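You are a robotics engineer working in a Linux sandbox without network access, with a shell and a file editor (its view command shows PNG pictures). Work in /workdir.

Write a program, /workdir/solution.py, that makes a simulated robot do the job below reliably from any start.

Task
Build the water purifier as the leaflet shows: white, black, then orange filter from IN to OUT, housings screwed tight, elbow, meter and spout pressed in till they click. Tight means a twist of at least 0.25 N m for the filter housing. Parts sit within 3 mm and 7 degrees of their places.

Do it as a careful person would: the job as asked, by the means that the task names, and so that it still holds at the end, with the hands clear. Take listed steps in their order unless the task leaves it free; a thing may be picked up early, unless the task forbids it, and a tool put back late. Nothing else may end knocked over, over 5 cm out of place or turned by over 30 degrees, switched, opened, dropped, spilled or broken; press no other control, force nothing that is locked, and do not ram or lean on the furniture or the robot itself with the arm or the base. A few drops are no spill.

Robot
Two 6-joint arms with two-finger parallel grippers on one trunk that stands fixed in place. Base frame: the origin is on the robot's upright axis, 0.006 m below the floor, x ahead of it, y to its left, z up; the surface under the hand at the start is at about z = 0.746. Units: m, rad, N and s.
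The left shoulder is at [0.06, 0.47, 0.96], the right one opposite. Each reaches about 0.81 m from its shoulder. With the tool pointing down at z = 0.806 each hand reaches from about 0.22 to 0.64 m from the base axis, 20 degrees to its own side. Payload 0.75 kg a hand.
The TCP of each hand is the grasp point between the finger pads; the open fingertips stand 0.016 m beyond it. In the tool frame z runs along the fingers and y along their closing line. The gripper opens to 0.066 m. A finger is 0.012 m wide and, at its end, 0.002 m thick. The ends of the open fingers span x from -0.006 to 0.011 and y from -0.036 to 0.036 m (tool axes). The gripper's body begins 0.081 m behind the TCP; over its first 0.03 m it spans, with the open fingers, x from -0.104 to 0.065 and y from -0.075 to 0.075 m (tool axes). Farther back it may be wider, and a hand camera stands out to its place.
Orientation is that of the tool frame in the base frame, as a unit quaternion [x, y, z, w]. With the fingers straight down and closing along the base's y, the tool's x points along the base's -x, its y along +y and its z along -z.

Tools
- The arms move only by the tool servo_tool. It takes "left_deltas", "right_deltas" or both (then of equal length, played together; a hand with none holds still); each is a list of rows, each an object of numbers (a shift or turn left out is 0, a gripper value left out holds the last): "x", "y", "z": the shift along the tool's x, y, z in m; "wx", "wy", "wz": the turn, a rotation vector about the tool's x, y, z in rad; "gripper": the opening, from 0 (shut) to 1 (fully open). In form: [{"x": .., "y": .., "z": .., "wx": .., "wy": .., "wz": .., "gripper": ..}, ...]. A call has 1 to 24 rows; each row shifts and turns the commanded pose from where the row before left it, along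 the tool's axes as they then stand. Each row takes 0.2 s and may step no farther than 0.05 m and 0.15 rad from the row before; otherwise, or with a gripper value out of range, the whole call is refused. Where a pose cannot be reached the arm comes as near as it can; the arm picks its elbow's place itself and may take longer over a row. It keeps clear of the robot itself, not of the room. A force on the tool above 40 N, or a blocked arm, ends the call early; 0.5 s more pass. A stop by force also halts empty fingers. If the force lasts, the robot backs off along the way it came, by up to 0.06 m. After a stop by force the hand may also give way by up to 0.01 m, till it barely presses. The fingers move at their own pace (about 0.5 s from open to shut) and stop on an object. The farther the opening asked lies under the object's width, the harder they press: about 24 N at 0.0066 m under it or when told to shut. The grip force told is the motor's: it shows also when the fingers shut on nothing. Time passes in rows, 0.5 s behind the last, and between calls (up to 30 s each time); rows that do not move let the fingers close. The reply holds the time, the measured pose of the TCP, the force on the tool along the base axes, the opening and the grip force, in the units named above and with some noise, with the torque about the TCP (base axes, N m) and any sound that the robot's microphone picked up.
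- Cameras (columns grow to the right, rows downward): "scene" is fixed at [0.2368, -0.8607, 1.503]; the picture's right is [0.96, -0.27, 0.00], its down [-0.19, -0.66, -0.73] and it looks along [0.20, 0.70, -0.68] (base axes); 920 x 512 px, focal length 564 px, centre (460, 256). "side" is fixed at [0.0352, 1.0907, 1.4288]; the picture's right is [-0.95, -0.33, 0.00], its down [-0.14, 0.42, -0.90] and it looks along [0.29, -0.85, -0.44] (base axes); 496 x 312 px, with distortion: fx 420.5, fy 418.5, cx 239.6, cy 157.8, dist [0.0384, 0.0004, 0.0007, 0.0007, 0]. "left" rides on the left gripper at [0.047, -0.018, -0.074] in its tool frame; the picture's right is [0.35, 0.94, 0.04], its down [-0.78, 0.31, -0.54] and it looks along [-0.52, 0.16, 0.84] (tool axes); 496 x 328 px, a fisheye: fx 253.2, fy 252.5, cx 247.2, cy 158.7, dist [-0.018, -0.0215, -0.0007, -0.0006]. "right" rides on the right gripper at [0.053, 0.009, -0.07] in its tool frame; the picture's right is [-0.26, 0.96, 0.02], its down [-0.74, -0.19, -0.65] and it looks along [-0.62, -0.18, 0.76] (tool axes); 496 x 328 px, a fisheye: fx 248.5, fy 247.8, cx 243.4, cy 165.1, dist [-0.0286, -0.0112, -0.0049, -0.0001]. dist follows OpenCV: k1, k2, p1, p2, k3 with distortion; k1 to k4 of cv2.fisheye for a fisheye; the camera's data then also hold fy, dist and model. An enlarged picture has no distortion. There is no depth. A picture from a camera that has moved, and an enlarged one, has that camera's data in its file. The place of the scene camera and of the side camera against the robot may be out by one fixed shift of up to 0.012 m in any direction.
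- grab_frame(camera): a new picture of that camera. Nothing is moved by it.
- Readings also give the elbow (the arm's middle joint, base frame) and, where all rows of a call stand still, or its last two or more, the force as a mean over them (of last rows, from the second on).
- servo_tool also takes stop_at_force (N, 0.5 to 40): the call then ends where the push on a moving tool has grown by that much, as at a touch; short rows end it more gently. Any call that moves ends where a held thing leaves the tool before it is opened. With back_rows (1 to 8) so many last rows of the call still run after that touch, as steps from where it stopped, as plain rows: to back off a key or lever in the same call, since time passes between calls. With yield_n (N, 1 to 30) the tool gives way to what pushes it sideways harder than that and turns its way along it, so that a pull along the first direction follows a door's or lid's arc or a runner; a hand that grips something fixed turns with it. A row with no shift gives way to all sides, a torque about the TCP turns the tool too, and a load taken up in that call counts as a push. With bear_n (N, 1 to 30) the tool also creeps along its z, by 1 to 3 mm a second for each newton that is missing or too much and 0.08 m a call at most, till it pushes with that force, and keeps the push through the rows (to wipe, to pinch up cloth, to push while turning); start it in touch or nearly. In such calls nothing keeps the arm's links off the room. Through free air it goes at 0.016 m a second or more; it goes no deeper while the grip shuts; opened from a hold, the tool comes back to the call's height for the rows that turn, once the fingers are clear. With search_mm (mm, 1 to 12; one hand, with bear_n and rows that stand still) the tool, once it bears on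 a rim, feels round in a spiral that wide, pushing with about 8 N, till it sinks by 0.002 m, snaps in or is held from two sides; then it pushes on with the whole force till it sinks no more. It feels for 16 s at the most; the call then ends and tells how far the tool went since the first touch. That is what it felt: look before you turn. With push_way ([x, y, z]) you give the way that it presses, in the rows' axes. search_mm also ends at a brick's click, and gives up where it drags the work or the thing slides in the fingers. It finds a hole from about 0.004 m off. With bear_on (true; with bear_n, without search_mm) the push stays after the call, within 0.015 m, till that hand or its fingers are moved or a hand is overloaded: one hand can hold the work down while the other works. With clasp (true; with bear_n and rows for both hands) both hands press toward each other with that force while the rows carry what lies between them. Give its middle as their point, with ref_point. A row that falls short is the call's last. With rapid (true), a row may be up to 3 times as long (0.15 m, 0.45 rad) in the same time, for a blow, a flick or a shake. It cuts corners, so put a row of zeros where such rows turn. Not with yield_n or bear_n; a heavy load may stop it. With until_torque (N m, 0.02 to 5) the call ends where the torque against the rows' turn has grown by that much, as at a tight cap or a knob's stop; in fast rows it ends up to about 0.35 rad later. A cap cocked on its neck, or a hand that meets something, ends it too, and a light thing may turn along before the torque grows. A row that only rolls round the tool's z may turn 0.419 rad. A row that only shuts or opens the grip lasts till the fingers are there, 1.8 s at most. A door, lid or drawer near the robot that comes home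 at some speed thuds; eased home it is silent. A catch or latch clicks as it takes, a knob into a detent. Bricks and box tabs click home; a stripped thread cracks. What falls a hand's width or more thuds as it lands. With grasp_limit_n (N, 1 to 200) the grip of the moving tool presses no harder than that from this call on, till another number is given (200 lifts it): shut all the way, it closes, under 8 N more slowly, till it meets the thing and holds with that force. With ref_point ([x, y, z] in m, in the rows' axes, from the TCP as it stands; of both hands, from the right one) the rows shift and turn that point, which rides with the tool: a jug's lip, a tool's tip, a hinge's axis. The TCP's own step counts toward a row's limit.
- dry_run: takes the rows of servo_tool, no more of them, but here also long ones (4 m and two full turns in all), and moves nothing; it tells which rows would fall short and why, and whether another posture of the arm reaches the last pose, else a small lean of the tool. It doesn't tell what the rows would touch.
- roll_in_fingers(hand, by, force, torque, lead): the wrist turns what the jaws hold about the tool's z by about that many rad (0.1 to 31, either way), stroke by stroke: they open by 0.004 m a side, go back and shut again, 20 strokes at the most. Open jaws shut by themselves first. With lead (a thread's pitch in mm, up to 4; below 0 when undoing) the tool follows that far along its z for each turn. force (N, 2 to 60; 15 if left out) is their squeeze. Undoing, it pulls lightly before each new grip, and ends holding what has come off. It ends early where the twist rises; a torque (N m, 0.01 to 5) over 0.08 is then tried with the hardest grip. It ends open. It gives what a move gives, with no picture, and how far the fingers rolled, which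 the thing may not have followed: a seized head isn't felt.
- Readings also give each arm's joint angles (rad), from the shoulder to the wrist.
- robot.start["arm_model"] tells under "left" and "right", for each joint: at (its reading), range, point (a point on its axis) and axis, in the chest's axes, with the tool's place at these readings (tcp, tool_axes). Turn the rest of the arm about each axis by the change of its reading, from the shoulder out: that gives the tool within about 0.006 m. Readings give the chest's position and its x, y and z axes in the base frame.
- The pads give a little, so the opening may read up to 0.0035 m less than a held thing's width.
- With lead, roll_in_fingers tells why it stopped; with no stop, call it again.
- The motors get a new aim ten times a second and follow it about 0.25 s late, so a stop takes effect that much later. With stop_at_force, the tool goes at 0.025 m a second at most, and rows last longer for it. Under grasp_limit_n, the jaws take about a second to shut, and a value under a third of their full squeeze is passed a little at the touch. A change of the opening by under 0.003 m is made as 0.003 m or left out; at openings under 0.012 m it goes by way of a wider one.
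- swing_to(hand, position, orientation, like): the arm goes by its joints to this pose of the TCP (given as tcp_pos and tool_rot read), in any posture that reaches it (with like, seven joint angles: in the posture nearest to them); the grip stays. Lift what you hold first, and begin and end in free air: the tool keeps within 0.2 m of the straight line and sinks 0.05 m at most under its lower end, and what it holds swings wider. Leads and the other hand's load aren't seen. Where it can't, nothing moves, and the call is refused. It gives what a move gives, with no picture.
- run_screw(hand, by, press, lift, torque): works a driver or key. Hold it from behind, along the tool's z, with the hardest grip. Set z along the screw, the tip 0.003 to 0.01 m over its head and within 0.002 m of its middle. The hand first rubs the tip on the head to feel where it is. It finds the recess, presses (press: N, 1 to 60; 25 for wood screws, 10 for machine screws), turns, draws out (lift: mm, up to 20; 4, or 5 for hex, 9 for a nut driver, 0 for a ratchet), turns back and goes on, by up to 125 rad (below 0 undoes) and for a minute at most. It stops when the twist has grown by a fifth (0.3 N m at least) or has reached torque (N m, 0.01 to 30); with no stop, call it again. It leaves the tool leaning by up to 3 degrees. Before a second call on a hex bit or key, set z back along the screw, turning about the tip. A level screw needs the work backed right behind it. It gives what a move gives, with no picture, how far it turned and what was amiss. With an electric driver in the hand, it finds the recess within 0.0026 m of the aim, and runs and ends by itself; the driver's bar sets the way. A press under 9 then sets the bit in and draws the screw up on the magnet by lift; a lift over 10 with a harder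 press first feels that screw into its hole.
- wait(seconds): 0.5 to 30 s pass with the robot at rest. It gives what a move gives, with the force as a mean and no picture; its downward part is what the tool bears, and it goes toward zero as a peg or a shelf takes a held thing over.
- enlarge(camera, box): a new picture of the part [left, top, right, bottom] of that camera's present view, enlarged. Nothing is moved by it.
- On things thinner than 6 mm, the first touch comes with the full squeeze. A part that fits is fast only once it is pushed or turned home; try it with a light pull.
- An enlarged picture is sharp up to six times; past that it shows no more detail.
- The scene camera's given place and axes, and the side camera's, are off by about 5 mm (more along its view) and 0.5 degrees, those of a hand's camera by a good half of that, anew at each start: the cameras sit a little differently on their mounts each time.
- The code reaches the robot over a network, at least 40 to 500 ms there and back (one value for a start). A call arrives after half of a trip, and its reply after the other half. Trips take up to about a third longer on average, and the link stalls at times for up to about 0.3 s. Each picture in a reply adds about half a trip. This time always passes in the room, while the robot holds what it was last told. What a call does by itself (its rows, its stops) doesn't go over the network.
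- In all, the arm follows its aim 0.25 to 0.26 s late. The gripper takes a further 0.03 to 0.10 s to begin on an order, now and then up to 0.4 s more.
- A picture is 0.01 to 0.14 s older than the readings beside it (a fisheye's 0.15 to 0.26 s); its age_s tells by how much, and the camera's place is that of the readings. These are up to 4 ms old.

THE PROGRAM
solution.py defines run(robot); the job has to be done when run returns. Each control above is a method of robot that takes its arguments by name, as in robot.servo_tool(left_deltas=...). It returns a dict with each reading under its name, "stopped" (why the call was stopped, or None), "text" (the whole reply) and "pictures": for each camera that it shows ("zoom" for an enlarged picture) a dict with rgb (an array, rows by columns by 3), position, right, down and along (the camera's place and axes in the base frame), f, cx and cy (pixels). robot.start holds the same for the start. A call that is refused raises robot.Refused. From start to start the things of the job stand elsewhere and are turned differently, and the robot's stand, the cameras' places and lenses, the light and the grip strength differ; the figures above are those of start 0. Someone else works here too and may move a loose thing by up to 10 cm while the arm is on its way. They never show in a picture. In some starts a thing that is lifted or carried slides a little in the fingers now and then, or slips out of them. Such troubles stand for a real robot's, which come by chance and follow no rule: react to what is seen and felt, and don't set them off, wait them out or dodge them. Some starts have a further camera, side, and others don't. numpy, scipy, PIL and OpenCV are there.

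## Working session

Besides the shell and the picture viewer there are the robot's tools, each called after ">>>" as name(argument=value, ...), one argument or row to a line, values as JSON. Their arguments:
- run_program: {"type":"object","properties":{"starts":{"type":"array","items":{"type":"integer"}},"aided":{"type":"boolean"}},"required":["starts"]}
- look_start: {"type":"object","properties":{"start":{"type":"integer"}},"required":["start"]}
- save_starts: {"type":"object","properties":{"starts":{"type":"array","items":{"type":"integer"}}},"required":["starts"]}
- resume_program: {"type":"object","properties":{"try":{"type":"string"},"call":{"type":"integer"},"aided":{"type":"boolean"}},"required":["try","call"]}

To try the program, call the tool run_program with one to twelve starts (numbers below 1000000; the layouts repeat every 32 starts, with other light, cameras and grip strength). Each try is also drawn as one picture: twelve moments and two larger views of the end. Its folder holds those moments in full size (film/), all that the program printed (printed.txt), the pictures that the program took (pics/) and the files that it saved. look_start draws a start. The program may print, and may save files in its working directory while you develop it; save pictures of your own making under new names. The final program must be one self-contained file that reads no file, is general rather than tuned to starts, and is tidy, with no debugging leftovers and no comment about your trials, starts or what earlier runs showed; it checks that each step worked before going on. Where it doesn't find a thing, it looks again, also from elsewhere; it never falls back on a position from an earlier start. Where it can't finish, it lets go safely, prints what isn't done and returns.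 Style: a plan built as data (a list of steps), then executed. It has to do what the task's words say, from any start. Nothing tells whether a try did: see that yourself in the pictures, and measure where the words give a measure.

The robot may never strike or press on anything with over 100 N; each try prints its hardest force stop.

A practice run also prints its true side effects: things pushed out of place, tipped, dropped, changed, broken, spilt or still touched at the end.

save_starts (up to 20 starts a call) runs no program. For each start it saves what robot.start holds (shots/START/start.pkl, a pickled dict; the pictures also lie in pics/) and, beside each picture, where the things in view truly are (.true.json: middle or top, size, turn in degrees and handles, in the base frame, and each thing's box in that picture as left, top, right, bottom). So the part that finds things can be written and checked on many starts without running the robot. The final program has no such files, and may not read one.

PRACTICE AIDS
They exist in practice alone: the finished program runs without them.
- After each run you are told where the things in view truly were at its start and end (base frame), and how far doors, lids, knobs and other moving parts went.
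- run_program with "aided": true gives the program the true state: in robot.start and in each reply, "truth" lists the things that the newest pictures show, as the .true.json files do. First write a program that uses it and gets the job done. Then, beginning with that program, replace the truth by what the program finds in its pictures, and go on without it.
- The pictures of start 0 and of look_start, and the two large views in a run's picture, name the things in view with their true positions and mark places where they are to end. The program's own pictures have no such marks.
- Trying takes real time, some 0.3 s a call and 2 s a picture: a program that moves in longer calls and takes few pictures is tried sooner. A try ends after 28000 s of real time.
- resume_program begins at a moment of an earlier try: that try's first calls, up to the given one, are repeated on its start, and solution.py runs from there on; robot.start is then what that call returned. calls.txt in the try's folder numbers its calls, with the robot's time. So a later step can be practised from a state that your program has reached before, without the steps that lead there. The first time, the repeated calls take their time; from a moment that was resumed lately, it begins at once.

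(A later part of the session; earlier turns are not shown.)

```bash
cd /workdir && cat src/g_cell.py
```

```text
# ---------------------------------------------------------------------------------------------------- the cell

TABLE_HEIGHT = 0.746
SOCKET_DEPTH = 0.016
WORK_AREA = np.array([(0.18, -0.8), (0.95, 0.7)])
ANYWHERE = spreads(np.array([100, 100, 0]), 0)
# How far the table may lie off its place before a camera, as long as nothing has been seen.
FIRST_DOUBT = spreads(20 * Z, 0.8)
SEAT_DOUBT = spreads(np.array([1, 1, 3]), np.array([2, 2, 4]))
PORT_DOUBT = spreads(np.array([1, 1, 2]), np.array([2.5, 2.5, 9]))
INSERTS, FITTINGS = ("strainer", "restrictor"), ("elbow", "meter", "spout")
FIXTURES = ("manifold", "leaflet", "holder", "rack")
PARTS = ("housing", "housing", "housing", "white filter", "black filter", "orange filter", "ring", "ring", "ring",
         "meter", "plug", "plug", "plug", "elbow", "restrictor", "strainer", "spout")

Sighting = namedtuple("Sighting", "worth fit place twin")


class Thing(Frame):
    """A thing of the job. It has no parent while its place is unknown; its depth is the rise that frees it."""

    def __init__(self, estimate, name):
        super().__init__(estimate, None, pose(), spreads(0, 0))
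        self.name, self.depth, self.clicked, self.fitted = name, SOCKET_DEPTH, False, False
        self.last_seen, self.blanks = None, []

    @property
    def kind(self):
        return KINDS[self.name]

    @property
    def shape(self):
        return self.kind.shape

    @property
    def middle(self):
        return apply(self.pose, self.shape.bounds[0])

    @property
    def missed_here(self):
        """Whether it has been sought in vain where it is now thought to be."""
        return any(norm(blank - self.middle) < 8 * MM for blank in self.blanks)

    def loosen_about(self, point, doubt):
        """Adds a doubt whose turns go about a point, which is given in the thing's own frame."""
        arm = lever(-self.local[:3, :3] @ point)
        self.loosen(arm @ doubt @ arm.T)

    def lose(self):
        self.last_seen, self.depth = self.middle, SOCKET_DEPTH
        self.set(None, pose(), spreads(0, 0))


def rest_doubt(kind, place, shift, yaw):
    """The doubt of a thing that rests on a level face, from that of its shift (mm) and of its yaw (degrees)."""
    if abs(place[2, 2]) > 0.99:
        return spreads(np.array([shift, shift, 0.3]), np.array([0.1, 0.1, 0 if kind.round else yaw]))
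    tilt = 0.4 if kind.round and abs(place[2, 2]) < 0.1 else 5
    return spreads(np.array([shift, shift, 0.3 * tilt + 0.2]), np.array([tilt, tilt, yaw]))


def in_the_way(screen, screen_place, shape, place):
    """Whether the screen may hide some of the shape from a camera at the origin."""
    (a, a_radius), (b, b_radius) = screen.bounds, shape.bounds
    a, b = apply(screen_place, a), apply(place, b)
    if norm(a) < a_radius or norm(b) < b_radius:
        return True
    return (norm(a) - a_radius < norm(b) + b_radius
            and angle_between(a, b) < np.arcsin(a_radius / norm(a)) + np.arcsin(b_radius / norm(b)))


class Cell:
    """What is known of the table, the things on it, the cameras and the arms, and the looking that tells it."""

    def __init__(self, robot):
        self.robot, self.estimate = robot, Estimate()
        self.table = Frame(self.estimate, None, pose(TABLE_HEIGHT * Z), spreads(10 * Z, 0))
        self.arms = {side: Arm(self.estimate, side, robot.start) for side in HANDS}
        self.lenses = dict(robot.start["pictures"])
        self.fixed_cameras = [name for name in self.lenses if name not in HANDS]
        self.cameras = {name: Frame(self.estimate, None, picture_pose(self.lenses[name]), spreads(10, 0.6))
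                        for name in self.fixed_cameras}
        self.cameras.update({side: arm.camera for side, arm in self.arms.items()})
        self.things = [Thing(self.estimate, name) for name in FIXTURES + PARTS]
        self.manifold, self.leaflet, self.holder, self.rack = self.things[:len(FIXTURES)]
        self.ground = None

    @property
    def known(self):
        return [thing for thing in self.things if thing.parent]

    @property
    def missing(self):
        return [thing for thing in self.things if not thing.parent and thing.name in PARTS]

    @property
    def loose(self):
        return [thing for thing in self.known if thing.parent is self.table and thing.name in PARTS]

    def named(self, name):
        return [thing for thing in self.things if thing.name == name]

    def arm_with(self, thing):
        return next((arm for arm in self.arms.values() if arm.load is thing), None)

    @contextlib.contextmanager
    def without(self, things):
        """Leaves these loose things out of account for a while."""
        for thing in things:
            thing.parent = None
        try:
            yield
        finally:
            for thing in things:
                thing.parent = self.table

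    def mark_ground(self):
        """The table is known to lie at least between the things that stand on it."""
        self.ground = ConvexHull([thing.middle[:2] for thing in self.known if thing is not self.leaflet])

    def read(self, reply):
        for side, arm in self.arms.items():
            arm.read(arm.tool_in(reply))
            arm.opening = reply[f"{side}_opening"]

    def enlarge(self, name, low, high):
        size = np.array(self.lenses[name]["rgb"].shape[1::-1])
        low, high = np.maximum(low, 0), np.minimum(high, size)
        if (high - low).min() < 16:
            return None
        picture = self.robot.enlarge(camera=name, box=[int(edge) for edge in (*low, *high)])["pictures"]["zoom"]
        if name in HANDS:
            self.arms[name].read(picture_pose(picture) @ inverse(self.arms[name].mount))
        return picture

    def photo(self, name, point, radius):
        """A view of the ball round the point, or None if that camera does not face it."""
        lens, (x, y, z) = self.lenses[name], apply(inverse(self.cameras[name].pose), point)
        if z < 0.02:
            return None
        off = np.arctan2(np.hypot(x, y), z) if lens.get("model") == "fisheye" else np.hypot(x, y) / z
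        pixel = lens["f"] * off * unit((x, y)) + (lens["cx"], lens["cy"])
        half = np.clip(lens["f"] * np.arctan(radius / norm((x, y, z))), 20, 170)
        picture = self.enlarge(name, pixel - half, pixel + half)
        return picture and View(picture, self.cameras[name])

    def panorama(self, name):
        """A view of all that the camera shows; a fixed camera's is pieced together from enlarged pictures."""
        lens = self.lenses[name]
        size, centre = np.array(lens["rgb"].shape[1::-1]), np.array([lens["cx"], lens["cy"]])
        if name in HANDS:
            return View(self.enlarge(name, size * (0.12, 0.03), size * (0.88, 0.97)), self.cameras[name])
        zoom = int(np.clip(round(1200 / lens["f"]), 2, 3))
        whole = {"rgb": cv2.resize(lens["rgb"], None, fx=zoom, fy=zoom) * 0, "f": zoom * lens["f"],
                 "cx": zoom * centre[0], "cy": zoom * centre[1]}
        for corner in itertools.product(range(zoom), repeat=2):
            tile = self.enlarge(name, size * corner / zoom - 6, size * np.add(corner, 1) / zoom + 6)
            scale = whole["f"] / tile["f"]
            warp = np.c_[scale * np.eye(2), zoom * centre - 0.5 - scale * (np.array([tile["cx"], tile["cy"]]) - 0.5)]
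            cv2.warpAffine(tile["rgb"], warp, whole["rgb"].shape[1::-1], whole["rgb"], cv2.INTER_CUBIC,
                           cv2.BORDER_TRANSPARENT)
        return View(whole, self.cameras[name])

    def screens(self, camera, but=None):
        """The shapes that may hide something from the camera, and their places in its frame."""
        screens = [(thing.shape, thing.pose) for thing in self.known if thing is not but]
        screens += [screen for arm in self.arms.values() for screen in arm.screens(camera is arm.camera)]
        back = inverse(camera.pose)
        return [(shape, back @ place) for shape, place in screens]

    def screens_for(self, camera, thing, place):
        return [screen for screen in self.screens(camera, thing) if in_the_way(*screen, thing.shape, place)]

    def showing(self, name, points, but=None):
        """The share of the points that lie open to the camera."""
        lens, points = self.lenses[name], apply(inverse(self.cameras[name].pose), points)
        limits = np.array(lens["rgb"].shape[1::-1]) / 2 / lens["f"]
        limits = np.tan(limits) if lens.get("model") == "fisheye" else limits
        shown = (np.abs(points[:, :2]) < limits * points[:, 2:]).all(1)
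        for screen, place in self.screens(self.cameras[name], but):
            back = inverse(place)
            shown[shown] = ~screen.hides(apply(back, points[shown]), back[:3, 3])
        return shown.mean()

    def see(self, view, thing):
        """Takes in what the view shows of the thing: True if it is there, False if not, None if that can't be told."""
        expected, doubt = self.estimate.doubt(thing, view.camera)
        screens = self.screens_for(view.camera, thing, expected)
        sight = view.sight(thing.shape, expected, screens)
        if sight.weights.sum() < 10 or sight.share < (0.03 if thing is self.manifold else 0.15):
            return None
        twins = thing.kind.twins if thing.parent is self.table else ()
        fit, twin = view.find_any(thing.shape, expected, doubt, screens, twins)
        if convincing(fit):
            thing.hand_over(thing.parent, twin)
            if self.estimate.take_fit(thing, view.camera, fit, 40):
                return True
        return False if sight.share > 0.5 else None

    def see_fingers(self, view, arm):
        expected, doubt = self.estimate.doubt(arm.hand, view.camera)
        fit = view.find(fingers_shape(round(arm.opening / MM)), expected, doubt)
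        return convincing(fit) and self.estimate.take_fit(arm.hand, view.camera, fit, 40)

    def watch(self, thing, cameras, others=(), radius=None):
        """Looks closely at the thing, and at the others beside it; gives the verdicts of the cameras that have one."""
        verdicts = []
        for name in cameras:
            if self.showing(name, apply(thing.pose, thing.shape.edges[::4, :3]), thing) > 0.15:
                view = self.photo(name, thing.middle, radius or thing.shape.bounds[1] + 0.015)
                if view:
                    for other in others:
                        self.see(view, other)
                    verdicts.append(self.see(view, thing))
        return [verdict for verdict in verdicts if verdict is not None]

    def levels(self, spots, highest):
        """How many mm above the table a thing would rest at each of the spots, given in the table's frame."""
        levels = np.zeros(len(spots))
        for base, low, high, height in ((self.rack, (-30, -125), (30, 125), RACK_HEIGHT),
                                        (self.manifold, (-44, -170), (-16, 170), TAB_HEIGHT),
                                        (self.manifold, (-100, -147), (40, 147), MANIFOLD_HEIGHT)):
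            if base.parent and height <= highest:
                local = apply(inverse(base.local), spots)[:, :2] / MM
                levels[((local > low) & (local < high)).all(1)] = height
        return levels

    def cells(self, view, thing, step, near, levels):
        """The spots where the thing might rest in the view, in the table's frame, and their pixels."""
        low, high = WORK_AREA if near is None else np.clip([near[0][:2] - near[1], near[0][:2] + near[1]], *WORK_AREA)
        spots = np.stack(np.meshgrid(*(np.arange(a, b, step) for a, b in zip(low, high)), [0]), -1).reshape(-1, 3)
        spots[:, 2] = np.maximum(self.levels(spots, levels[1]), levels[0]) * MM
        points = apply(inverse(view.camera.pose) @ self.table.pose, spots + min(thing.shape.bounds[1] / 2, 0.03) * Z)
        spots, points = spots[view.shows(points)], points[view.shows(points)]
        pixels = view.project(points)
        if thing.shape.chief_colour and len(spots):
            unlike = (view.layer(thing.shape.chief_colour, 2) < 0.45).astype(np.uint8)
            apart = cv2.distanceTransform(unlike, cv2.DIST_L2, 3)[tuple((pixels[:, ::-1] / 2).astype(int).T)]
            close = apart < thing.shape.bounds[1] * view.focal / points[:, 2] / 2
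            spots, pixels = spots[close], pixels[close]
        return spots, pixels

    def guesses(self, view, thing, downs, near, levels):
        """The poses on the table at which the view looks most like the thing."""
        shape, to_camera = thing.shape, inverse(view.camera.pose) @ self.table.pose
        step = np.clip(shape.bounds[1] / 10, 2 * MM, 9 * MM if thing in (self.manifold, self.leaflet) else 5 * MM)
        spots, pixels = self.cells(view, thing, step, near, levels)
        yaws = np.arange(-45, 46, 5) if thing.name in FIXTURES else np.arange(0, 360, 12)
        rests = np.array([pose(rotation=turn(yaw * DEG * Z)) @ resting(shape, down) for down in downs
                          for yaw in ((0,) if thing.kind.round and abs(down[2]) == 1 else yaws)])
        scores, choices = np.zeros(len(spots)), np.zeros(len(spots), int)
        patches = np.c_[pixels // (0.16 * view.focal), np.arange(len(spots)) // 30000] @ (1, 1e3, 1e6)
        for patch in np.unique(patches):
            here = np.flatnonzero(patches == patch)
            middle = spots[here].mean(0)
            for i, rest in enumerate(rests):
                sight = view.sight(shape, to_camera @ shifted(rest, middle))
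                if sight.share > 0.4 and shape.chief_colour in (0, *sight.spot_colours):
                    found = view.search(sight, (spots[here] - middle) @ to_camera[:3, :3].T, step, 0.25)
                    choices[here[found > scores[here]]] = i
                    scores[here] = np.maximum(scores[here], found)
        likely, unlikely = np.split(np.argsort(-scores), [2000])
        scores[unlikely] = 0
        middles = apply(to_camera, spots[likely] + apply(rests[0], shape.bounds[0])[2] * Z)
        for screen, place in self.screens(view.camera):
            back = inverse(place)
            scores[likely[screen.hides(apply(back, middles), back[:3, 3], -2 * MM)]] = 0
        best = peaks(spots, scores, min(0.8 * shape.bounds[1], 0.03), 8, 0.08)
        return [shifted(rests[choices[i]], spots[i]) for i in best], step

    def ruled_out(self, thing, place):
        """Whether the thing would cut into another at that place on the table, or was twice sought there in vain."""
        points = thing.shape.edges[:, :3]
        points = apply(self.table.pose @ place, points[(points[:, 2] > SOCKET_DEPTH) | (thing.name not in FITTINGS)])
        middle = apply(self.table.pose @ place, thing.shape.bounds[0])
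        return (any((other.shape.distance(apply(inverse(other.pose), points)) < -3 * MM).mean() > 0.05
                    or (other.name == thing.name and norm(other.middle - middle) < 0.02) for other in self.known)
                or sum(norm(blank - middle) < 8 * MM for blank in thing.blanks) > 1)

    def try_place(self, view, thing, place, doubt, reach):
        """The fit of the thing near a place on the table, if it has the thing's colours and enough of it shows."""
        to_camera = inverse(view.camera.pose) @ self.table.pose
        expected, spun = to_camera @ place, both(to_camera[:3, :3])
        doubt = spun @ (doubt + FIRST_DOUBT * (thing is self.manifold)) @ spun.T
        screens = self.screens_for(view.camera, thing, expected)
        fit, twin = ((view.fit(thing.shape, expected, expected, doubt, screens, reach), pose()) if reach
                     else view.find_any(thing.shape, expected, doubt, screens, thing.kind.twins))
        if fit and fit.seen_share > view.least_share and fit.colour_share > 0.25 and quality(fit) > 0.33:
            return Sighting(quality(fit) * min(1, 0.4 + fit.seen_share), fit, inverse(to_camera) @ fit.pose, twin)
        return None

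    def choose(self, name, view, things, places, doubts, reach):
        """Puts the things, which are alike, at the places that fit the view best and stand a closer look."""
        things, rough, close = list(things), [], []
        for place, doubt in zip(places, doubts):
            sighting = self.try_place(view, things[0], place, doubt, reach)
            if sighting and not self.ruled_out(things[0], sighting.place):
                rough.append((sighting, place, doubt))
        for sighting, place, doubt in sorted(rough, key=lambda entry: -entry[0].worth)[:len(things) + 3]:
            middle, radius = things[0].shape.bounds
            zoom = self.photo(name, apply(self.table.pose @ sighting.place, middle), radius + 0.015)
            sighting = zoom and self.try_place(zoom, things[0], place, doubt, None)
            if sighting and convincing(sighting.fit) and sighting.fit.edge_share > 0.58:
                close.append((sighting, place, doubt))
                if sum(entry[0].fit.edge_share > 0.8 for entry in close) >= len(things):
                    break
        for sighting, place, doubt in sorted(close, key=lambda entry: -entry[0].worth):
            if things and not self.ruled_out(things[0], sighting.place):
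                thing = things.pop(0)
                thing.set(self.table, place, doubt + ANYWHERE)
                thing.hand_over(self.table, sighting.twin)
                self.estimate.take_fit(thing, view.camera, sighting.fit, np.inf)

    def search(self, name, view, things, downs, near=None, levels=(0, TAB_HEIGHT)):
        """Looks for the things, which are alike, all over the view or within near, a point and a distance, on what
        lies between the two levels (mm above the table)."""
        kind = things[0].kind
        places, step = self.guesses(view, things[0], downs, near, levels)
        arms = [lever(-place[:3, :3] @ kind.shape.bounds[0]) for place in places]
        shift = 25 if things[0] is self.manifold else 2 + step / MM
        doubts = [arm @ rest_doubt(kind, place, shift, 6) @ arm.T for arm, place in zip(arms, places)]
        self.choose(name, view, things, places, doubts, step)

    def place_rack(self):
        """The rack lies under the row of rings."""
        rings = [ring.local[:3, 3] for ring in self.named("ring") if ring.parent is self.table]
        if len(rings) == 3 and not self.rack.parent:
            middle = np.mean(rings, axis=0)
            place = pose(middle * (1, 1, 0), turn((yaw_of(np.linalg.svd(rings - middle)[2][0]) + np.pi / 2) * Z))
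            self.rack.set(self.manifold, inverse(self.manifold.local) @ place, spreads(np.array([3, 3, 0]), 2 * Z))
            self.rack.hand_over(self.table)

    def survey(self, name, view, any_face=False):
        """Looks for the things that have no known place, as they are laid out for the job or else on any face.

        A hand's camera is trusted only with what lies near it and mostly open to it."""
        near = None
        if name in HANDS:
            near, view.least_share = (view.camera.pose[:3, 3], 0.33), 0.7
        for kind in dict.fromkeys(("manifold", "leaflet") + PARTS[:-1] + ("holder", "spout")):
            things, downs = [thing for thing in self.named(kind) if not thing.parent], KINDS[kind].downs
            if not things or not (self.manifold.parent or kind == "manifold"):
                continue
            if kind == "ring":
                self.search(name, view, things, downs, near, (RACK_HEIGHT, RACK_HEIGHT))
                self.place_rack()
            elif kind == "leaflet":
                self.search(name, view, things, downs, (apply(self.manifold.pose, 0.25 * X), 0.2))
            elif kind != "spout":
                self.search(name, view, things, downs if any_face or kind == "elbow" else downs[:1], near)
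            else:
                self.search_sockets(name, view, things[0])

    def search_sockets(self, name, view, fitting):
        """Looks for a fitting in the holder and in the ports, but for the ways in which it would be seen edge-on."""
        to_camera, nowhere = inverse(view.camera.pose) @ self.table.pose, np.zeros((1, 3))
        feet = [apply(self.manifold.local, np.array(top) * MM - SOCKET_DEPTH * Z) for top in PORTS.values()]
        if self.holder.parent:
            feet += [apply(self.holder.local, np.array([0, y, SOCKET_FLOOR]) * MM) for y in HOLDER_SOCKETS]
        places = [pose(foot, turn(yaw * DEG * Z)) for foot in feet for yaw in range(0, 360, 10)]
        places = [place for place in places if abs(unit(inverse(to_camera @ place)[:3, 3])[1]) > 0.4]
        screens = self.screens(view.camera)
        sights = [view.sight(fitting.shape, to_camera @ place, screens) for place in places]
        scores = [view.search(sight, nowhere, 4 * MM)[0] * (sight.share > 0.3) for sight in sights]
        places = [places[i] for i in np.argsort(scores)[::-1][:8]]
        doubt = spreads(np.array([1.5, 1.5, 1]), np.array([2, 2, 8]))
        self.choose(name, view, [fitting], places, [doubt] * len(places), 4 * MM)


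def convincing(fit):
    return fit is not None and fit.edge_share > 0.5 and quality(fit) > 0.42
```

```bash
cd /workdir && cat src/h_plan.py src/h_reach.py
```

```text
# ---------------------------------------------------------------------------------------------------- planning

def strain(q):
    """How hard postures are on an arm: nothing well within its joints' ranges, endless beyond them."""
    room = np.minimum(q - LOWEST, HIGHEST - q)
    return np.where(room.min(-1) < 0, np.inf, (ramp(-room / (0.3, 0.33, 0.55, 0.5, 0.35, 0.3), -1, 0) ** 2).sum(-1))


def gaps_to(shape, place, middles, radii):
    """How far the balls stay from the shape, if that is less than 4 cm."""
    local = apply(inverse(place), middles)
    near = np.linalg.norm(local - shape.bounds[0], axis=-1) - radii < shape.bounds[1] + 0.04
    gaps = np.full(near.shape, 0.04)
    gaps[near] = np.minimum(shape.distance(local[near]) - np.broadcast_to(radii, near.shape)[near], 0.04)
    return gaps


def clearances(cell, middles, radii, ignored=()):
    """How far the balls stay from the robot's stand, the wall, the table and the things on it."""
    gaps = np.minimum(middles[..., 2] - cell.table.pose[2, 3], WORK_AREA[1, 0] - middles[..., 0]) - radii
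    gaps = np.minimum(gaps, gaps_to(stand_shape(), pose(), middles, radii))
    for thing in cell.known:
        if thing not in ignored:
            gaps = np.minimum(gaps, gaps_to(thing.shape, thing.pose, middles, radii))
    return gaps


def retreats(side, q):
    """Postures that lead away from this one: up, back along the tool, aside, and up about the shoulder."""
    start, postures = tool_at(side, q), [q]
    shifts = [rise * Z - back * start[:3, 2] for rise, back
              in ((0.04, 0), (0.09, 0), (0.15, 0), (0.22, 0), (0.015, 0.04), (0.07, 0.07), (0.14, 0.12))]
    for shift in shifts + [0.04 * (Z + way) for way in (X, Y, -X, -Y)]:
        wrist = apply(start, -HAND_LENGTH * Z) + shift - SHOULDERS[side]
        tool = shifted(start, shift - unit(wrist) * max(norm(wrist) - 0.6, 0))
        postures.append(np.clip(posture(side, tool), np.minimum(LOWEST, q), np.maximum(HIGHEST, q)))
    return postures + [angles - (0, 0.25, 0, 0, 0, 0) for angles in postures[:8:2]]


def paced(side, corners, pace):
    """Postures a row apart along the corners, which start and end gently."""
    dense = np.vstack([np.linspace(a, b, 20, endpoint=False) for a, b in zip(corners, corners[1:])] + [corners[-1]])
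    tools = tool_at(side, dense)
    steps = np.maximum(step_size(tools[:-1], tools[1:]), np.abs(np.diff(dense, axis=0)).max(1) / 0.2)
    lengths = np.r_[0, np.cumsum(steps)]
    rows = np.arange(int(lengths[-1] / pace) + 3)
    speeds = np.minimum(np.minimum((rows + 1) / 2, (rows[::-1] + 0.5) / 2.5), 1)
    marks = np.cumsum(speeds) / speeds.sum() * lengths[-1]
    return np.stack([np.interp(marks, lengths, angles) for angles in dense.T], -1)


def straight(arm, start, end, hand):
    """The postures, if any, in which the hand, at that frame on a guide, takes the guide straight from start to end."""
    twist, shares = twist_between(start, end), np.linspace(0, 1, int(step_size(start, end) / 0.3) + 2)
    path = arm.posture(np.array([nudged(start, twist * share) for share in shares]) @ hand)
    return path[1:] if np.abs(np.diff(path, axis=0)).max() < 0.6 else None


def free_turn(cell, arm, thing, hand, width, stop):
    """The postures, if any, that turn a part within the stop that it stands in, and keep clear of everything."""
    path = straight(arm, thing.pose, shifted(stop.pose, stop.offset(thing)[2] * Z), hand)
    if path is None:
        return None
    gaps = clearances(cell, *arm.balls(path, width, apply(inverse(hand), thing.shape.skin)), [thing])
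    return path if (gaps > np.minimum(gaps[[0, -1]].min(0), 0.01) - 3 * MM).all() else None


def route(cell, arm, goal, pace):
    """The postures of a way to the goal that keeps the arm and its load clear of everything; a tight way is slow."""
    load = apply(arm.load.local, arm.load.shape.skin) if arm.load else None
    nodes = np.array(retreats(arm.side, arm.q) + retreats(arm.side, goal)[::-1])
    ends, radii = arm.balls(nodes[[0, -1]], arm.opening, load)
    end_gaps = clearances(cell, ends, radii, [arm.load]).min(1)

    def shortfall(a, b):
        middles = arm.balls(paced(arm.side, [a, b], 0.4), arm.opening, load)[0]
        gaps = clearances(cell, middles, radii, [arm.load]).min(1)
        moves = np.linalg.norm(middles[:, None] - ends, axis=-1).max(-1)
        wanted = np.minimum((end_gaps - 2 * MM + 0.12 * moves).min(1), 0.035)
        narrow = gaps < np.minimum(wanted, 0.4 * wanted + MM)
        return np.where(gaps < np.minimum(wanted, 3 * MM), np.inf, np.maximum(wanted - gaps, 0) + 0.1 * narrow).max()

    tools, shortfalls = tool_at(arm.side, nodes), {}
    costs = 1 + np.maximum(step_size(tools[:, None], tools), np.abs(nodes[:, None] - nodes).max(-1) / 0.2)
    while True:
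        trail, chain = dijkstra(costs, indices=0, return_predecessors=True)[1], [len(nodes) - 1]
        while trail[chain[0]] >= 0:
            chain.insert(0, trail[chain[0]])
        if chain[0]:
            raise Trouble("no free way for the arm")
        unchecked = [edge for edge in itertools.pairwise(chain) if edge not in shortfalls]
        if not unchecked:
            tightness = max(shortfalls[edge] for edge in itertools.pairwise(chain)) / 0.01
            return paced(arm.side, nodes[chain], pace / min(1 + tightness, 5))
        for edge in unchecked:
            shortfalls[edge] = shortfall(*nodes[list(edge)])
            costs[edge] += 1.5 * shortfalls[edge] / MM


def parking(cell, arm):
    """A posture beside the table in which the arm hides little of it from the fixed cameras."""
    spots = np.stack(np.meshgrid(np.linspace(0.25, 0.8, 12), np.linspace(-0.65, 0.55, 25), TABLE_HEIGHT), -1)

    def hidden_share(q, name):
        eye = cell.cameras[name].pose[:3, 3]
        return arm_shape(arm.side, q).hides(spots.reshape(-1, 3), eye, 0.02).mean()

    headings = spin(2, np.arange(60, 111, 10) * DEG * (1 if arm.side == "left" else -1))
    postures = posture(arm.side, frames(SHOULDERS[arm.side] + headings @ (0.25, 0, 0.14), headings @ turn(np.pi * Y)))
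    weights = {name: 1 if name == "scene" else 0.4 for name in cell.fixed_cameras}
    costs = [0.01 * abs(q[0]) + sum(weight * hidden_share(q, name) for name, weight in weights.items())
             for q in postures]
    return postures[np.argmin(costs)]


def viewpoints(cell, arm, point, count, across=None):
    """Postures, each as unlike the others as may be, from which the hand's camera faces the point.

    A flat thing's turn shows best from above and aslant: across is the normal of its plane."""
    random, outward = np.random.default_rng(1), yaw_of(point - SHOULDERS[arm.side])
    rotations = (spin(2, outward + random.uniform(-0.9, 0.9, 900)) @ spin(1, np.pi - random.uniform(-0.2, 0.9, 900))
                 @ spin(2, random.uniform(-np.pi, np.pi, 900)))
    lens = arm.camera.local
    rays, ranges = rotations @ unit(lens[:3, 2] - 0.15 * lens[:3, 1]), random.uniform(0.27, 0.42, (900, 1))
    q = posture(arm.side, frames(point - rotations @ lens[:3, 3] - rays * ranges, rotations))
    middles, radii = arm.balls(q, FULL_OPENING)
    fine = (strain(q) < 0.3) & ((middles[..., 2] - radii).min(1) > cell.table.pose[2, 3] + 0.19)
    fine[fine] = clearances(cell, middles[fine], radii).min(1) > 0.039
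    best = fine if across is None else fine & (rays[:, 2] < -0.65) & (np.abs(np.abs(rays @ across) - 0.47) < 0.2)
    q = q[best if best.sum() >= count else fine]
    chosen = list(q[np.argsort(np.abs(q - arm.q).sum(1))[:1]])
    while 0 < len(chosen) < min(count, len(q)):
        unlike = np.linalg.norm((q[:, None] - chosen) * (1, 2, 1.5, 1.2, 1.2, 0.5), axis=2).min(1)
        chosen.append(q[unlike.argmax()])
    return sorted(chosen, key=lambda angles: angles[5])

# ---------------------------------------------------------------------------------------------- grasps and relays

# The hand's frame in the part's frame, the part's width between the fingers, and how much the hold is disliked.
Hold = namedtuple("Hold", "frame width cost")
# One carry: the part, the arm, its hold, where the part is let go, and whether that is its goal.
Leg = namedtuple("Leg", "thing arm hold stop last")


class Stop(namedtuple("Stop", "base local entries push", defaults=((0.0,), 0))):
    """A part's pose on a frame where it is taken or let go, the heights over that at which it enters or meets
    something, and the hardest push that it gets there."""

    @property
    def pose(self):
        return self.base.pose @ self.local

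    def offset(self, thing):
        return thing.pose[:3, 3] - self.pose[:3, 3]

    def holds(self, thing):
        """Whether the part has entered what takes it here."""
        offset, entry = self.offset(thing), self.entries[-1]
        return entry > 0 and norm(offset[:2]) < 5 * MM and offset[2] < min(entry - 2.5 * MM, 7 * MM)


AZIMUTHS = frames(np.zeros(3), spin(2, np.arange(0, 360, 10) * DEG))
BACKING = 0.06
HOVER = 0.018
LEG_COST = 2.0
# The ports in which a fitting may stand loosely for a new hold, and how deep it then stands.
RELAY_PORTS = {"elbow": ("IN",), "spout": ("OUT", "METER")}
LOOSE_DEPTH = 0.014
PORT_INSERTS = {"IN": "strainer", "OUT": "restrictor"}


def opening_for(width):
    return min(width + 14 * MM, 3 * width, FULL_OPENING)


def way_back(thing, place, hand):
    """The shift by which open fingers leave a part at that place: up past its top, as far as that keeps it between
    them; but from the spout, whose arch may be in that way, they draw straight back."""
    if thing.name == "spout":
        return -0.11 * hand[..., :3, 2]
    closing, top = hand[..., :3, 1], apply(place, thing.shape.skin)[:, 2].max()
    length = np.maximum(top + 0.022 - hand[..., 2:3, 3], BACKING)
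    return length * unit(Z - closing * closing[..., 2:] - 0.01 * hand[..., :3, 2])


def hand_on(grip, closing, approach):
    """The hand's frame on a part that it holds at the grip."""
    rotation, tip = np.c_[cross(closing, approach), closing, approach], FINGER[0, 2]
    origin = grip.point - rotation @ (3.45 - 0.08 * grip.bite, 0, tip - grip.bite)
    if grip.floor is not None and approach[2] < -0.45:
        pad = origin + np.array([(x, 0, tip - back) for back in range(12)
                                 for x in np.linspace(-1.55 - 0.365 * back, 8.45 + 0.2 * back, 11)]) @ rotation.T
        rise = max(grip.floor - pad[:, 2].min(), 0) * Z
        touching = pad[np.abs((pad + rise - grip.point)[:, 2]) < 1.5]
        origin = origin + rise + (grip.point - touching.mean(0)) * (1, 1, 0)
    return pose(origin * MM, rotation)


@functools.cache
def holds_of(name):
    """The ways to hold a part; those of a round one stand for every turn about its axis."""
    kind, holds = KINDS[name], []
    tilts = np.arange(0 if kind.round else -170, 181, 5 if len(kind.grips) == 1 else 10) * DEG

    def gap(hand, balls):
        return (kind.shape.distance(apply(hand, balls[:, :3])) - balls[:, 3]).min()

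    for grip in kind.grips:
        ways = [Y] if kind.round else [turn(angle * DEG * Z) @ X for angle in range(0, 180, 15)]
        wide, shut = np.vstack([finger_balls(opening_for(grip.width * MM)), BODY * MM]), finger_balls(grip.width * MM)
        for closing, tilt, flip in itertools.product(ways if grip.closing is None else [grip.closing], tilts, (1, -1)):
            frame = hand_on(grip, flip * closing, turn(closing * tilt) @ -Z)
            if gap(frame, wide) > 2.5 * MM and gap(frame, shut) > -1.5 * MM:
                holds.append(Hold(frame, grip.width * MM, grip.cost + 0.25 * min(tilt ** 2, 1.2)))
    return holds


def posture_costs(arm, thing, stop, hands):
    """The strain of taking or leaving a part at the stop with the hand at each of these frames."""
    backs, lifts = hands.copy(), hands.copy()
    backs[..., :3, 3] += way_back(thing, stop.pose, hands)
    lifts[..., 2, 3] += stop.entries[0] + HOVER
    q = arm.posture(np.stack([hands, backs, lifts]))
    slanted = np.abs(hands[..., 2, 1])
    mishaps = sum((step_size(hands, shunned) < 3) * (np.linalg.norm((hands - shunned)[..., 3], axis=-1) < 0.015)
                  for shunned in arm.shunned)
    return np.where((np.ptp(q, axis=0).max(-1) < 1.3) & (hands[..., 2, 2] < 0.05) & (slanted < 0.75),
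                    strain(q).max(0) + strain(q[0]) + 2 * slanted ** 2 + 0.7 * mishaps, np.inf)


def room_costs(cell, arm, thing, place, hands, width, foreseen):
    """How tight it is for the open hand to come to each of these frames: by the part itself, and by all else."""
    backs = way_back(thing, place, hands)
    shares = np.linspace(0, 1, 12 if thing.name == "spout" else 4) ** 1.3
    ways = np.repeat(hands[:, None], len(shares), axis=1)
    ways[..., :3, 3] += backs[:, None] * shares[:, None]
    middles, radii = arm.balls(arm.posture(ways), opening_for(width))
    own = gaps_to(thing.shape, place, middles, radii).min((1, 2)) / (opening_for(width) - width) * 2
    gaps = np.min([clearances(cell, middles, radii, [thing])]
                  + [gaps_to(*obstacle, middles, radii) for obstacle in foreseen], axis=0)
    tips, body = gaps[..., radii == 0].min((1, 2)), gaps[..., radii > 0].min((1, 2))
    costs = (0.6 * ramp(-tips, -4 * MM, 0) ** 2 + 3 * ramp(-tips, 0.5 * MM, 2.5 * MM)
             + 1.5 * ramp(-body, -0.02, 0) ** 2 + 3 * ramp(-body, -2 * MM, MM))
    return (np.where(own > 0.3, 3 * ramp(-own, -0.8, 0) ** 2, np.inf),
            np.where((tips > -2.5 * MM) & (body > -MM), costs, np.inf))


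def overhung(cell, thing):
    """Whether a loose part would be knocked from below as this one is lifted."""
    points = apply(thing.pose, thing.shape.skin) + np.linspace(0.015, 0.075, 7)[:, None, None] * Z
    return any(gaps_to(other.shape, other.pose, points, np.zeros(1)).min() < -2 * MM
               for other in cell.loose if other is not thing)


def free_spots(cell, thing, rest, apart, count):
    """Spots on the table, in its frame, with room for the part in that resting pose."""
    low, high, sides = cell.ground.min_bound, cell.ground.max_bound, cell.ground.equations
    spots = np.stack(np.meshgrid(*(np.arange(a, b, 0.02) for a, b in zip(low, high)), [0]), -1).reshape(-1, 3)
    spots = spots[(spots[:, :2] @ sides[:, :2].T + sides[:, 2]).max(1) < -0.01]
    radius = np.linalg.norm(apply(rest, thing.shape.skin)[:, :2], axis=1).max()
    columns = apply(cell.table.pose, spots[:, None] + np.array([0.004, 0.02, 0.06])[:, None] * Z)
    room = np.min([gaps_to(other.shape, other.pose, columns, np.array(radius)).min(1)
                   for other in cell.known if other is not thing], axis=0)
    room = np.minimum(room, 0.035) - 0.01 * np.linalg.norm(spots - (0.4, 0, 0), axis=1)
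    return list(spots[peaks(spots, room, apart, count, 0.008)])


def table_stops(cell, thing):
    """Where the part may be put down on the table, in each way that suits it; on its side, if it is upside down."""
    stops = []
    for down in (X, -Z) if thing.kind.round and thing.pose[2, 2] < -0.5 else thing.kind.relays:
        rest = resting(thing.shape, down)
        if thing.kind.round and abs(down[2]) == 1:
            stops += [Stop(cell.table, shifted(rest, spot)) for spot in free_spots(cell, thing, rest, 0.05, 60)]
        else:
            stops += [Stop(cell.table, pose(spot) @ spun @ rest)
                      for spot in free_spots(cell, thing, rest, 0.09, 24) for spun in AZIMUTHS[::3]]
    return stops


def port_stops(cell, thing, later=False):
    """Where a fitting may stand loosely: in its ports, if they are free and have their inserts, now or later."""
    ports = [port for port in RELAY_PORTS.get(thing.name, ())
             if later or all(insert.fitted for insert in cell.named(PORT_INSERTS.get(port)))]
    feet = [np.array(PORTS[port]) * MM - LOOSE_DEPTH * Z for port in ports]
    others = [inverse(cell.manifold.pose) @ other.pose
              for other in cell.known if other.name in FITTINGS and other is not thing]
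    return [Stop(cell.manifold, pose(foot) @ spun, (LOOSE_DEPTH,)) for foot in feet for spun in AZIMUTHS[::3]
            if all(norm(other[:3, 3] - foot) > 0.01 for other in others)]


def ledge_stops(cell, thing):
    """Where a round part may stand for a moment on the manifold."""
    spots = [apply(cell.manifold.local, np.array([-0.064, y, 0])) for y in (-0.07, -0.045, -0.02)]
    return [Stop(cell.table, pose(spot)) for spot in spots if thing.kind.round
            and all(norm(other.local[:2, 3] - spot[:2]) > 0.09 for other in cell.loose if other is not thing)]


class Carries:
    """The cheapest chain of carries that takes a part to the first of the stops, by way of the others if need be.

    The room for the hand is checked only where a chain needs it. Foreseen obstacles are pairs of a shape and its
    pose; with early, the part goes to a relay now, before they are there."""

    def __init__(self, cell, thing, stops, foreseen=(), early=False):
        self.cell, self.thing, self.foreseen, self.early = cell, thing, foreseen, early
        self.stops = [Stop(thing.parent, thing.local, (thing.depth,))] + stops
        bearer = cell.arm_with(thing)
        holds = holds_of(thing.name) + ([Hold(inverse(thing.local), bearer.opening + MM, 2)] if bearer else [])
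        self.options = [(arm, hold) for arm in cell.arms.values() for hold in holds]
        self.azimuths = AZIMUTHS if thing.kind.round else AZIMUTHS[:1]
        self.costs = np.full((len(self.stops), len(self.options), len(self.azimuths)), np.inf, np.float32)
        self.checked = np.zeros(self.costs.shape[:2], bool)
        turned = self.azimuths @ np.array([hold.frame for hold in holds])[:, None]
        dislikes = np.array([hold.cost for hold in holds])[:, None] + np.zeros(turned.shape[:2])
        for i, stop in enumerate(self.stops):
            hands = stop.pose @ turned
            lows = hands[..., 2, 3] + (hands[..., 2, :3] @ (BODY[:, :3] * MM).T - BODY[:, 3] * MM).min(-1)
            for costs, arm in zip(np.split(self.costs[i], 2), cell.arms.values()):
                wrists = hands[..., :3, 3] - HAND_LENGTH * hands[..., :3, 2] - SHOULDERS[arm.side]
                fine = (lows > cell.table.pose[2, 3]) & ((wrists ** 2).sum(-1) < 0.61 ** 2) & (hands[..., 2, 2] < 0.05)
                costs[fine] = posture_costs(arm, thing, stop, hands[fine]) + (dislikes[fine] + LEG_COST) / 2
        self.held = (1 + HANDS.index(bearer.side)) * len(holds) - 1 if bearer else None
        if bearer:
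            self.costs[0], self.checked[0] = np.inf, True
            self.costs[0, self.held, 0] = 0
        elif overhung(cell, thing):
            self.costs[0] = np.inf
        self.least = self.costs.min(2)

    def check(self, i, k):
        (arm, hold), place, fine = self.options[k], self.stops[i].pose, np.isfinite(self.costs[i, k])
        own, others = room_costs(self.cell, arm, self.thing, place, place @ self.azimuths[fine] @ hold.frame,
                                 hold.width, () if self.early and i == 0 else self.foreseen)
        self.costs[i, k, fine] += others if k == self.held else others + own
        if i == 1 and not self.thing.kind.round and self.stops[1].holds(self.thing):
            self.costs[1, k] += free_turn(self.cell, arm, self.thing, hold.frame, hold.width, self.stops[1]) is None
        self.least[i, k], self.checked[i, k] = self.costs[i, k].min(), True

    def chain(self):
        """The cost of the cheapest chain, and its carries, each as (from, option, to)."""
        totals, trail = np.where(np.arange(len(self.stops)) == 0, 0, np.inf), {}
        for count in range(4):
            taken = totals[:, None] + self.least
            taken[0 if count else 1:2] = np.inf
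            left = taken.min(0) + self.least
            if self.early and not count:
                left[1] = np.inf
            for i in np.flatnonzero(left.min(1) < totals):
                k = left[i].argmin()
                totals[i], trail[i] = left[i, k], (taken[:, k].argmin(), k, i)
        carries = [trail[1]] if 1 in trail else []
        while carries and carries[0][0] != 0:
            carries.insert(0, trail[carries[0][0]])
        return totals[1], carries

    def best(self):
        """The cost of the cheapest chain that has room, and its first leg."""
        for _ in range(600):
            cost, carries = self.chain()
            if not carries:
                break
            unchecked = {(i, k) for start, k, end in carries for i in (start, end) if not self.checked[i, k]}
            for i, k in unchecked:
                self.check(i, k)
            if not unchecked:
                start, k, end = carries[0]
                (arm, hold), stop = self.options[k], self.stops[end]
                taken, left = (self.azimuths[self.costs[i, k].argmin()] for i in (start, end))
                return cost, Leg(self.thing, arm, hold._replace(frame=taken @ hold.frame),
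                                 stop._replace(local=stop.local @ left @ inverse(taken)), end == 1)
        return np.inf, None


def cheapest(choices):
    return min((carries.best() for carries in choices), key=lambda plan: plan[0], default=(np.inf, None))


def next_leg(cell, things, goal, foreseen=()):
    """The cost of bringing the handiest of the parts to the goal, and the first leg of that."""
    cost, leg = cheapest(Carries(cell, thing, [goal], foreseen) for thing in things)
    if cost < 2 * LEG_COST + 0.3:
        return cost, leg
    relays = [table_stops(cell, thing) + ledge_stops(cell, thing) + port_stops(cell, thing, bool(foreseen))
              for thing in things]
    return cheapest(Carries(cell, thing, [goal] + stops, foreseen) for thing, stops in zip(things, relays))


def early_leg(cell, thing, goal, foreseen):
    """The cost of bringing the part to the goal if it is first set aside on the table, and that first leg."""
    return Carries(cell, thing, [goal] + table_stops(cell, thing), foreseen, early=True).best()


def better_early(cell, thing, goal, foreseen):
    """Whether the foreseen obstacles would make the part much harder to fetch than it is now."""
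    if all(norm((place[:3, 3] - thing.middle)[:2]) > 0.25 for _, place in foreseen):
        return False
    with cell.without([other for other in cell.loose if other is not thing]):
        late = next_leg(cell, [thing], goal, foreseen)[0]
        return late > 2 * LEG_COST + 1 and early_leg(cell, thing, goal, foreseen)[0] + 1 < late


def clearing_leg(cell, thing, wanted):
    """The leg, if any, that takes a part out of the way of the wanted one: to a spare port, or else to the table."""
    stops = [stop for stop in table_stops(cell, thing) if norm((stop.pose[:3, 3] - wanted.middle)[:2]) > 0.2]
    stops.sort(key=lambda stop: step_size(stop.pose, thing.pose) + stop.pose[0, 3] / 0.03)
    for some in (port_stops(cell, thing) if wanted.name != "meter" else [], stops[:12], stops[12:80]):
        leg = cheapest(Carries(cell, thing, [stop]) for stop in some)[1]
        if leg:
            return leg._replace(last=False)
    return None


def resting_leg(cell, thing):
    """The leg, if any, that puts a held part down on the nearest free spot, with the least turn that lets it rest."""
    down = -thing.pose[2, :3]
    spun = turn(yaw_of(down) * Z) if thing.kind.round else np.eye(3)
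    for way in sorted((spun @ way for way in thing.kind.downs), key=lambda way: angle_between(way, down)):
        rest = resting(thing.shape, way)
        rest = pose(rotation=thing.pose[:3, :3] @ turn_onto(unit(way), down) @ rest[:3, :3].T) @ rest
        for spot in sorted(free_spots(cell, thing, rest, 0.05, 60), key=lambda spot: norm((spot - thing.middle)[:2])):
            leg = Carries(cell, thing, [Stop(cell.table, shifted(rest, spot))]).best()[1]
            if leg:
                return leg._replace(last=False)
    return None


def longest_stroke(cell, thing):
    """The leg whose hold can turn an upright part farthest clockwise from where it takes it, and that angle."""
    carries, best, best_worth = Carries(cell, thing, []), None, 0
    for k in np.flatnonzero(np.isfinite(carries.costs[0]).sum(1) > 2):
        carries.check(0, k)
        (arm, hold), costs = carries.options[k], carries.costs[0, k] - LEG_COST / 2
        q = arm.posture(thing.pose @ AZIMUTHS @ hold.frame)
        smooth = np.abs(q - np.roll(q, 1, axis=0)).max(1) < 0.5
        for first, count in itertools.product(range(len(AZIMUTHS)), range(2, 19)):
            passed = np.arange(first, first - count - 1, -1)
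            worth = smooth[passed[:-1]].all() * (count - 1.7) / (1.5 + hold.cost + costs[passed].max())
            if worth > best_worth:
                taken = hold._replace(frame=AZIMUTHS[first] @ hold.frame)
                best, best_worth = (Leg(thing, arm, taken, carries.stops[0], False), count * 10 * DEG), worth
    if not best:
        raise Trouble(f"no room to turn the {thing.name}")
    return best
```

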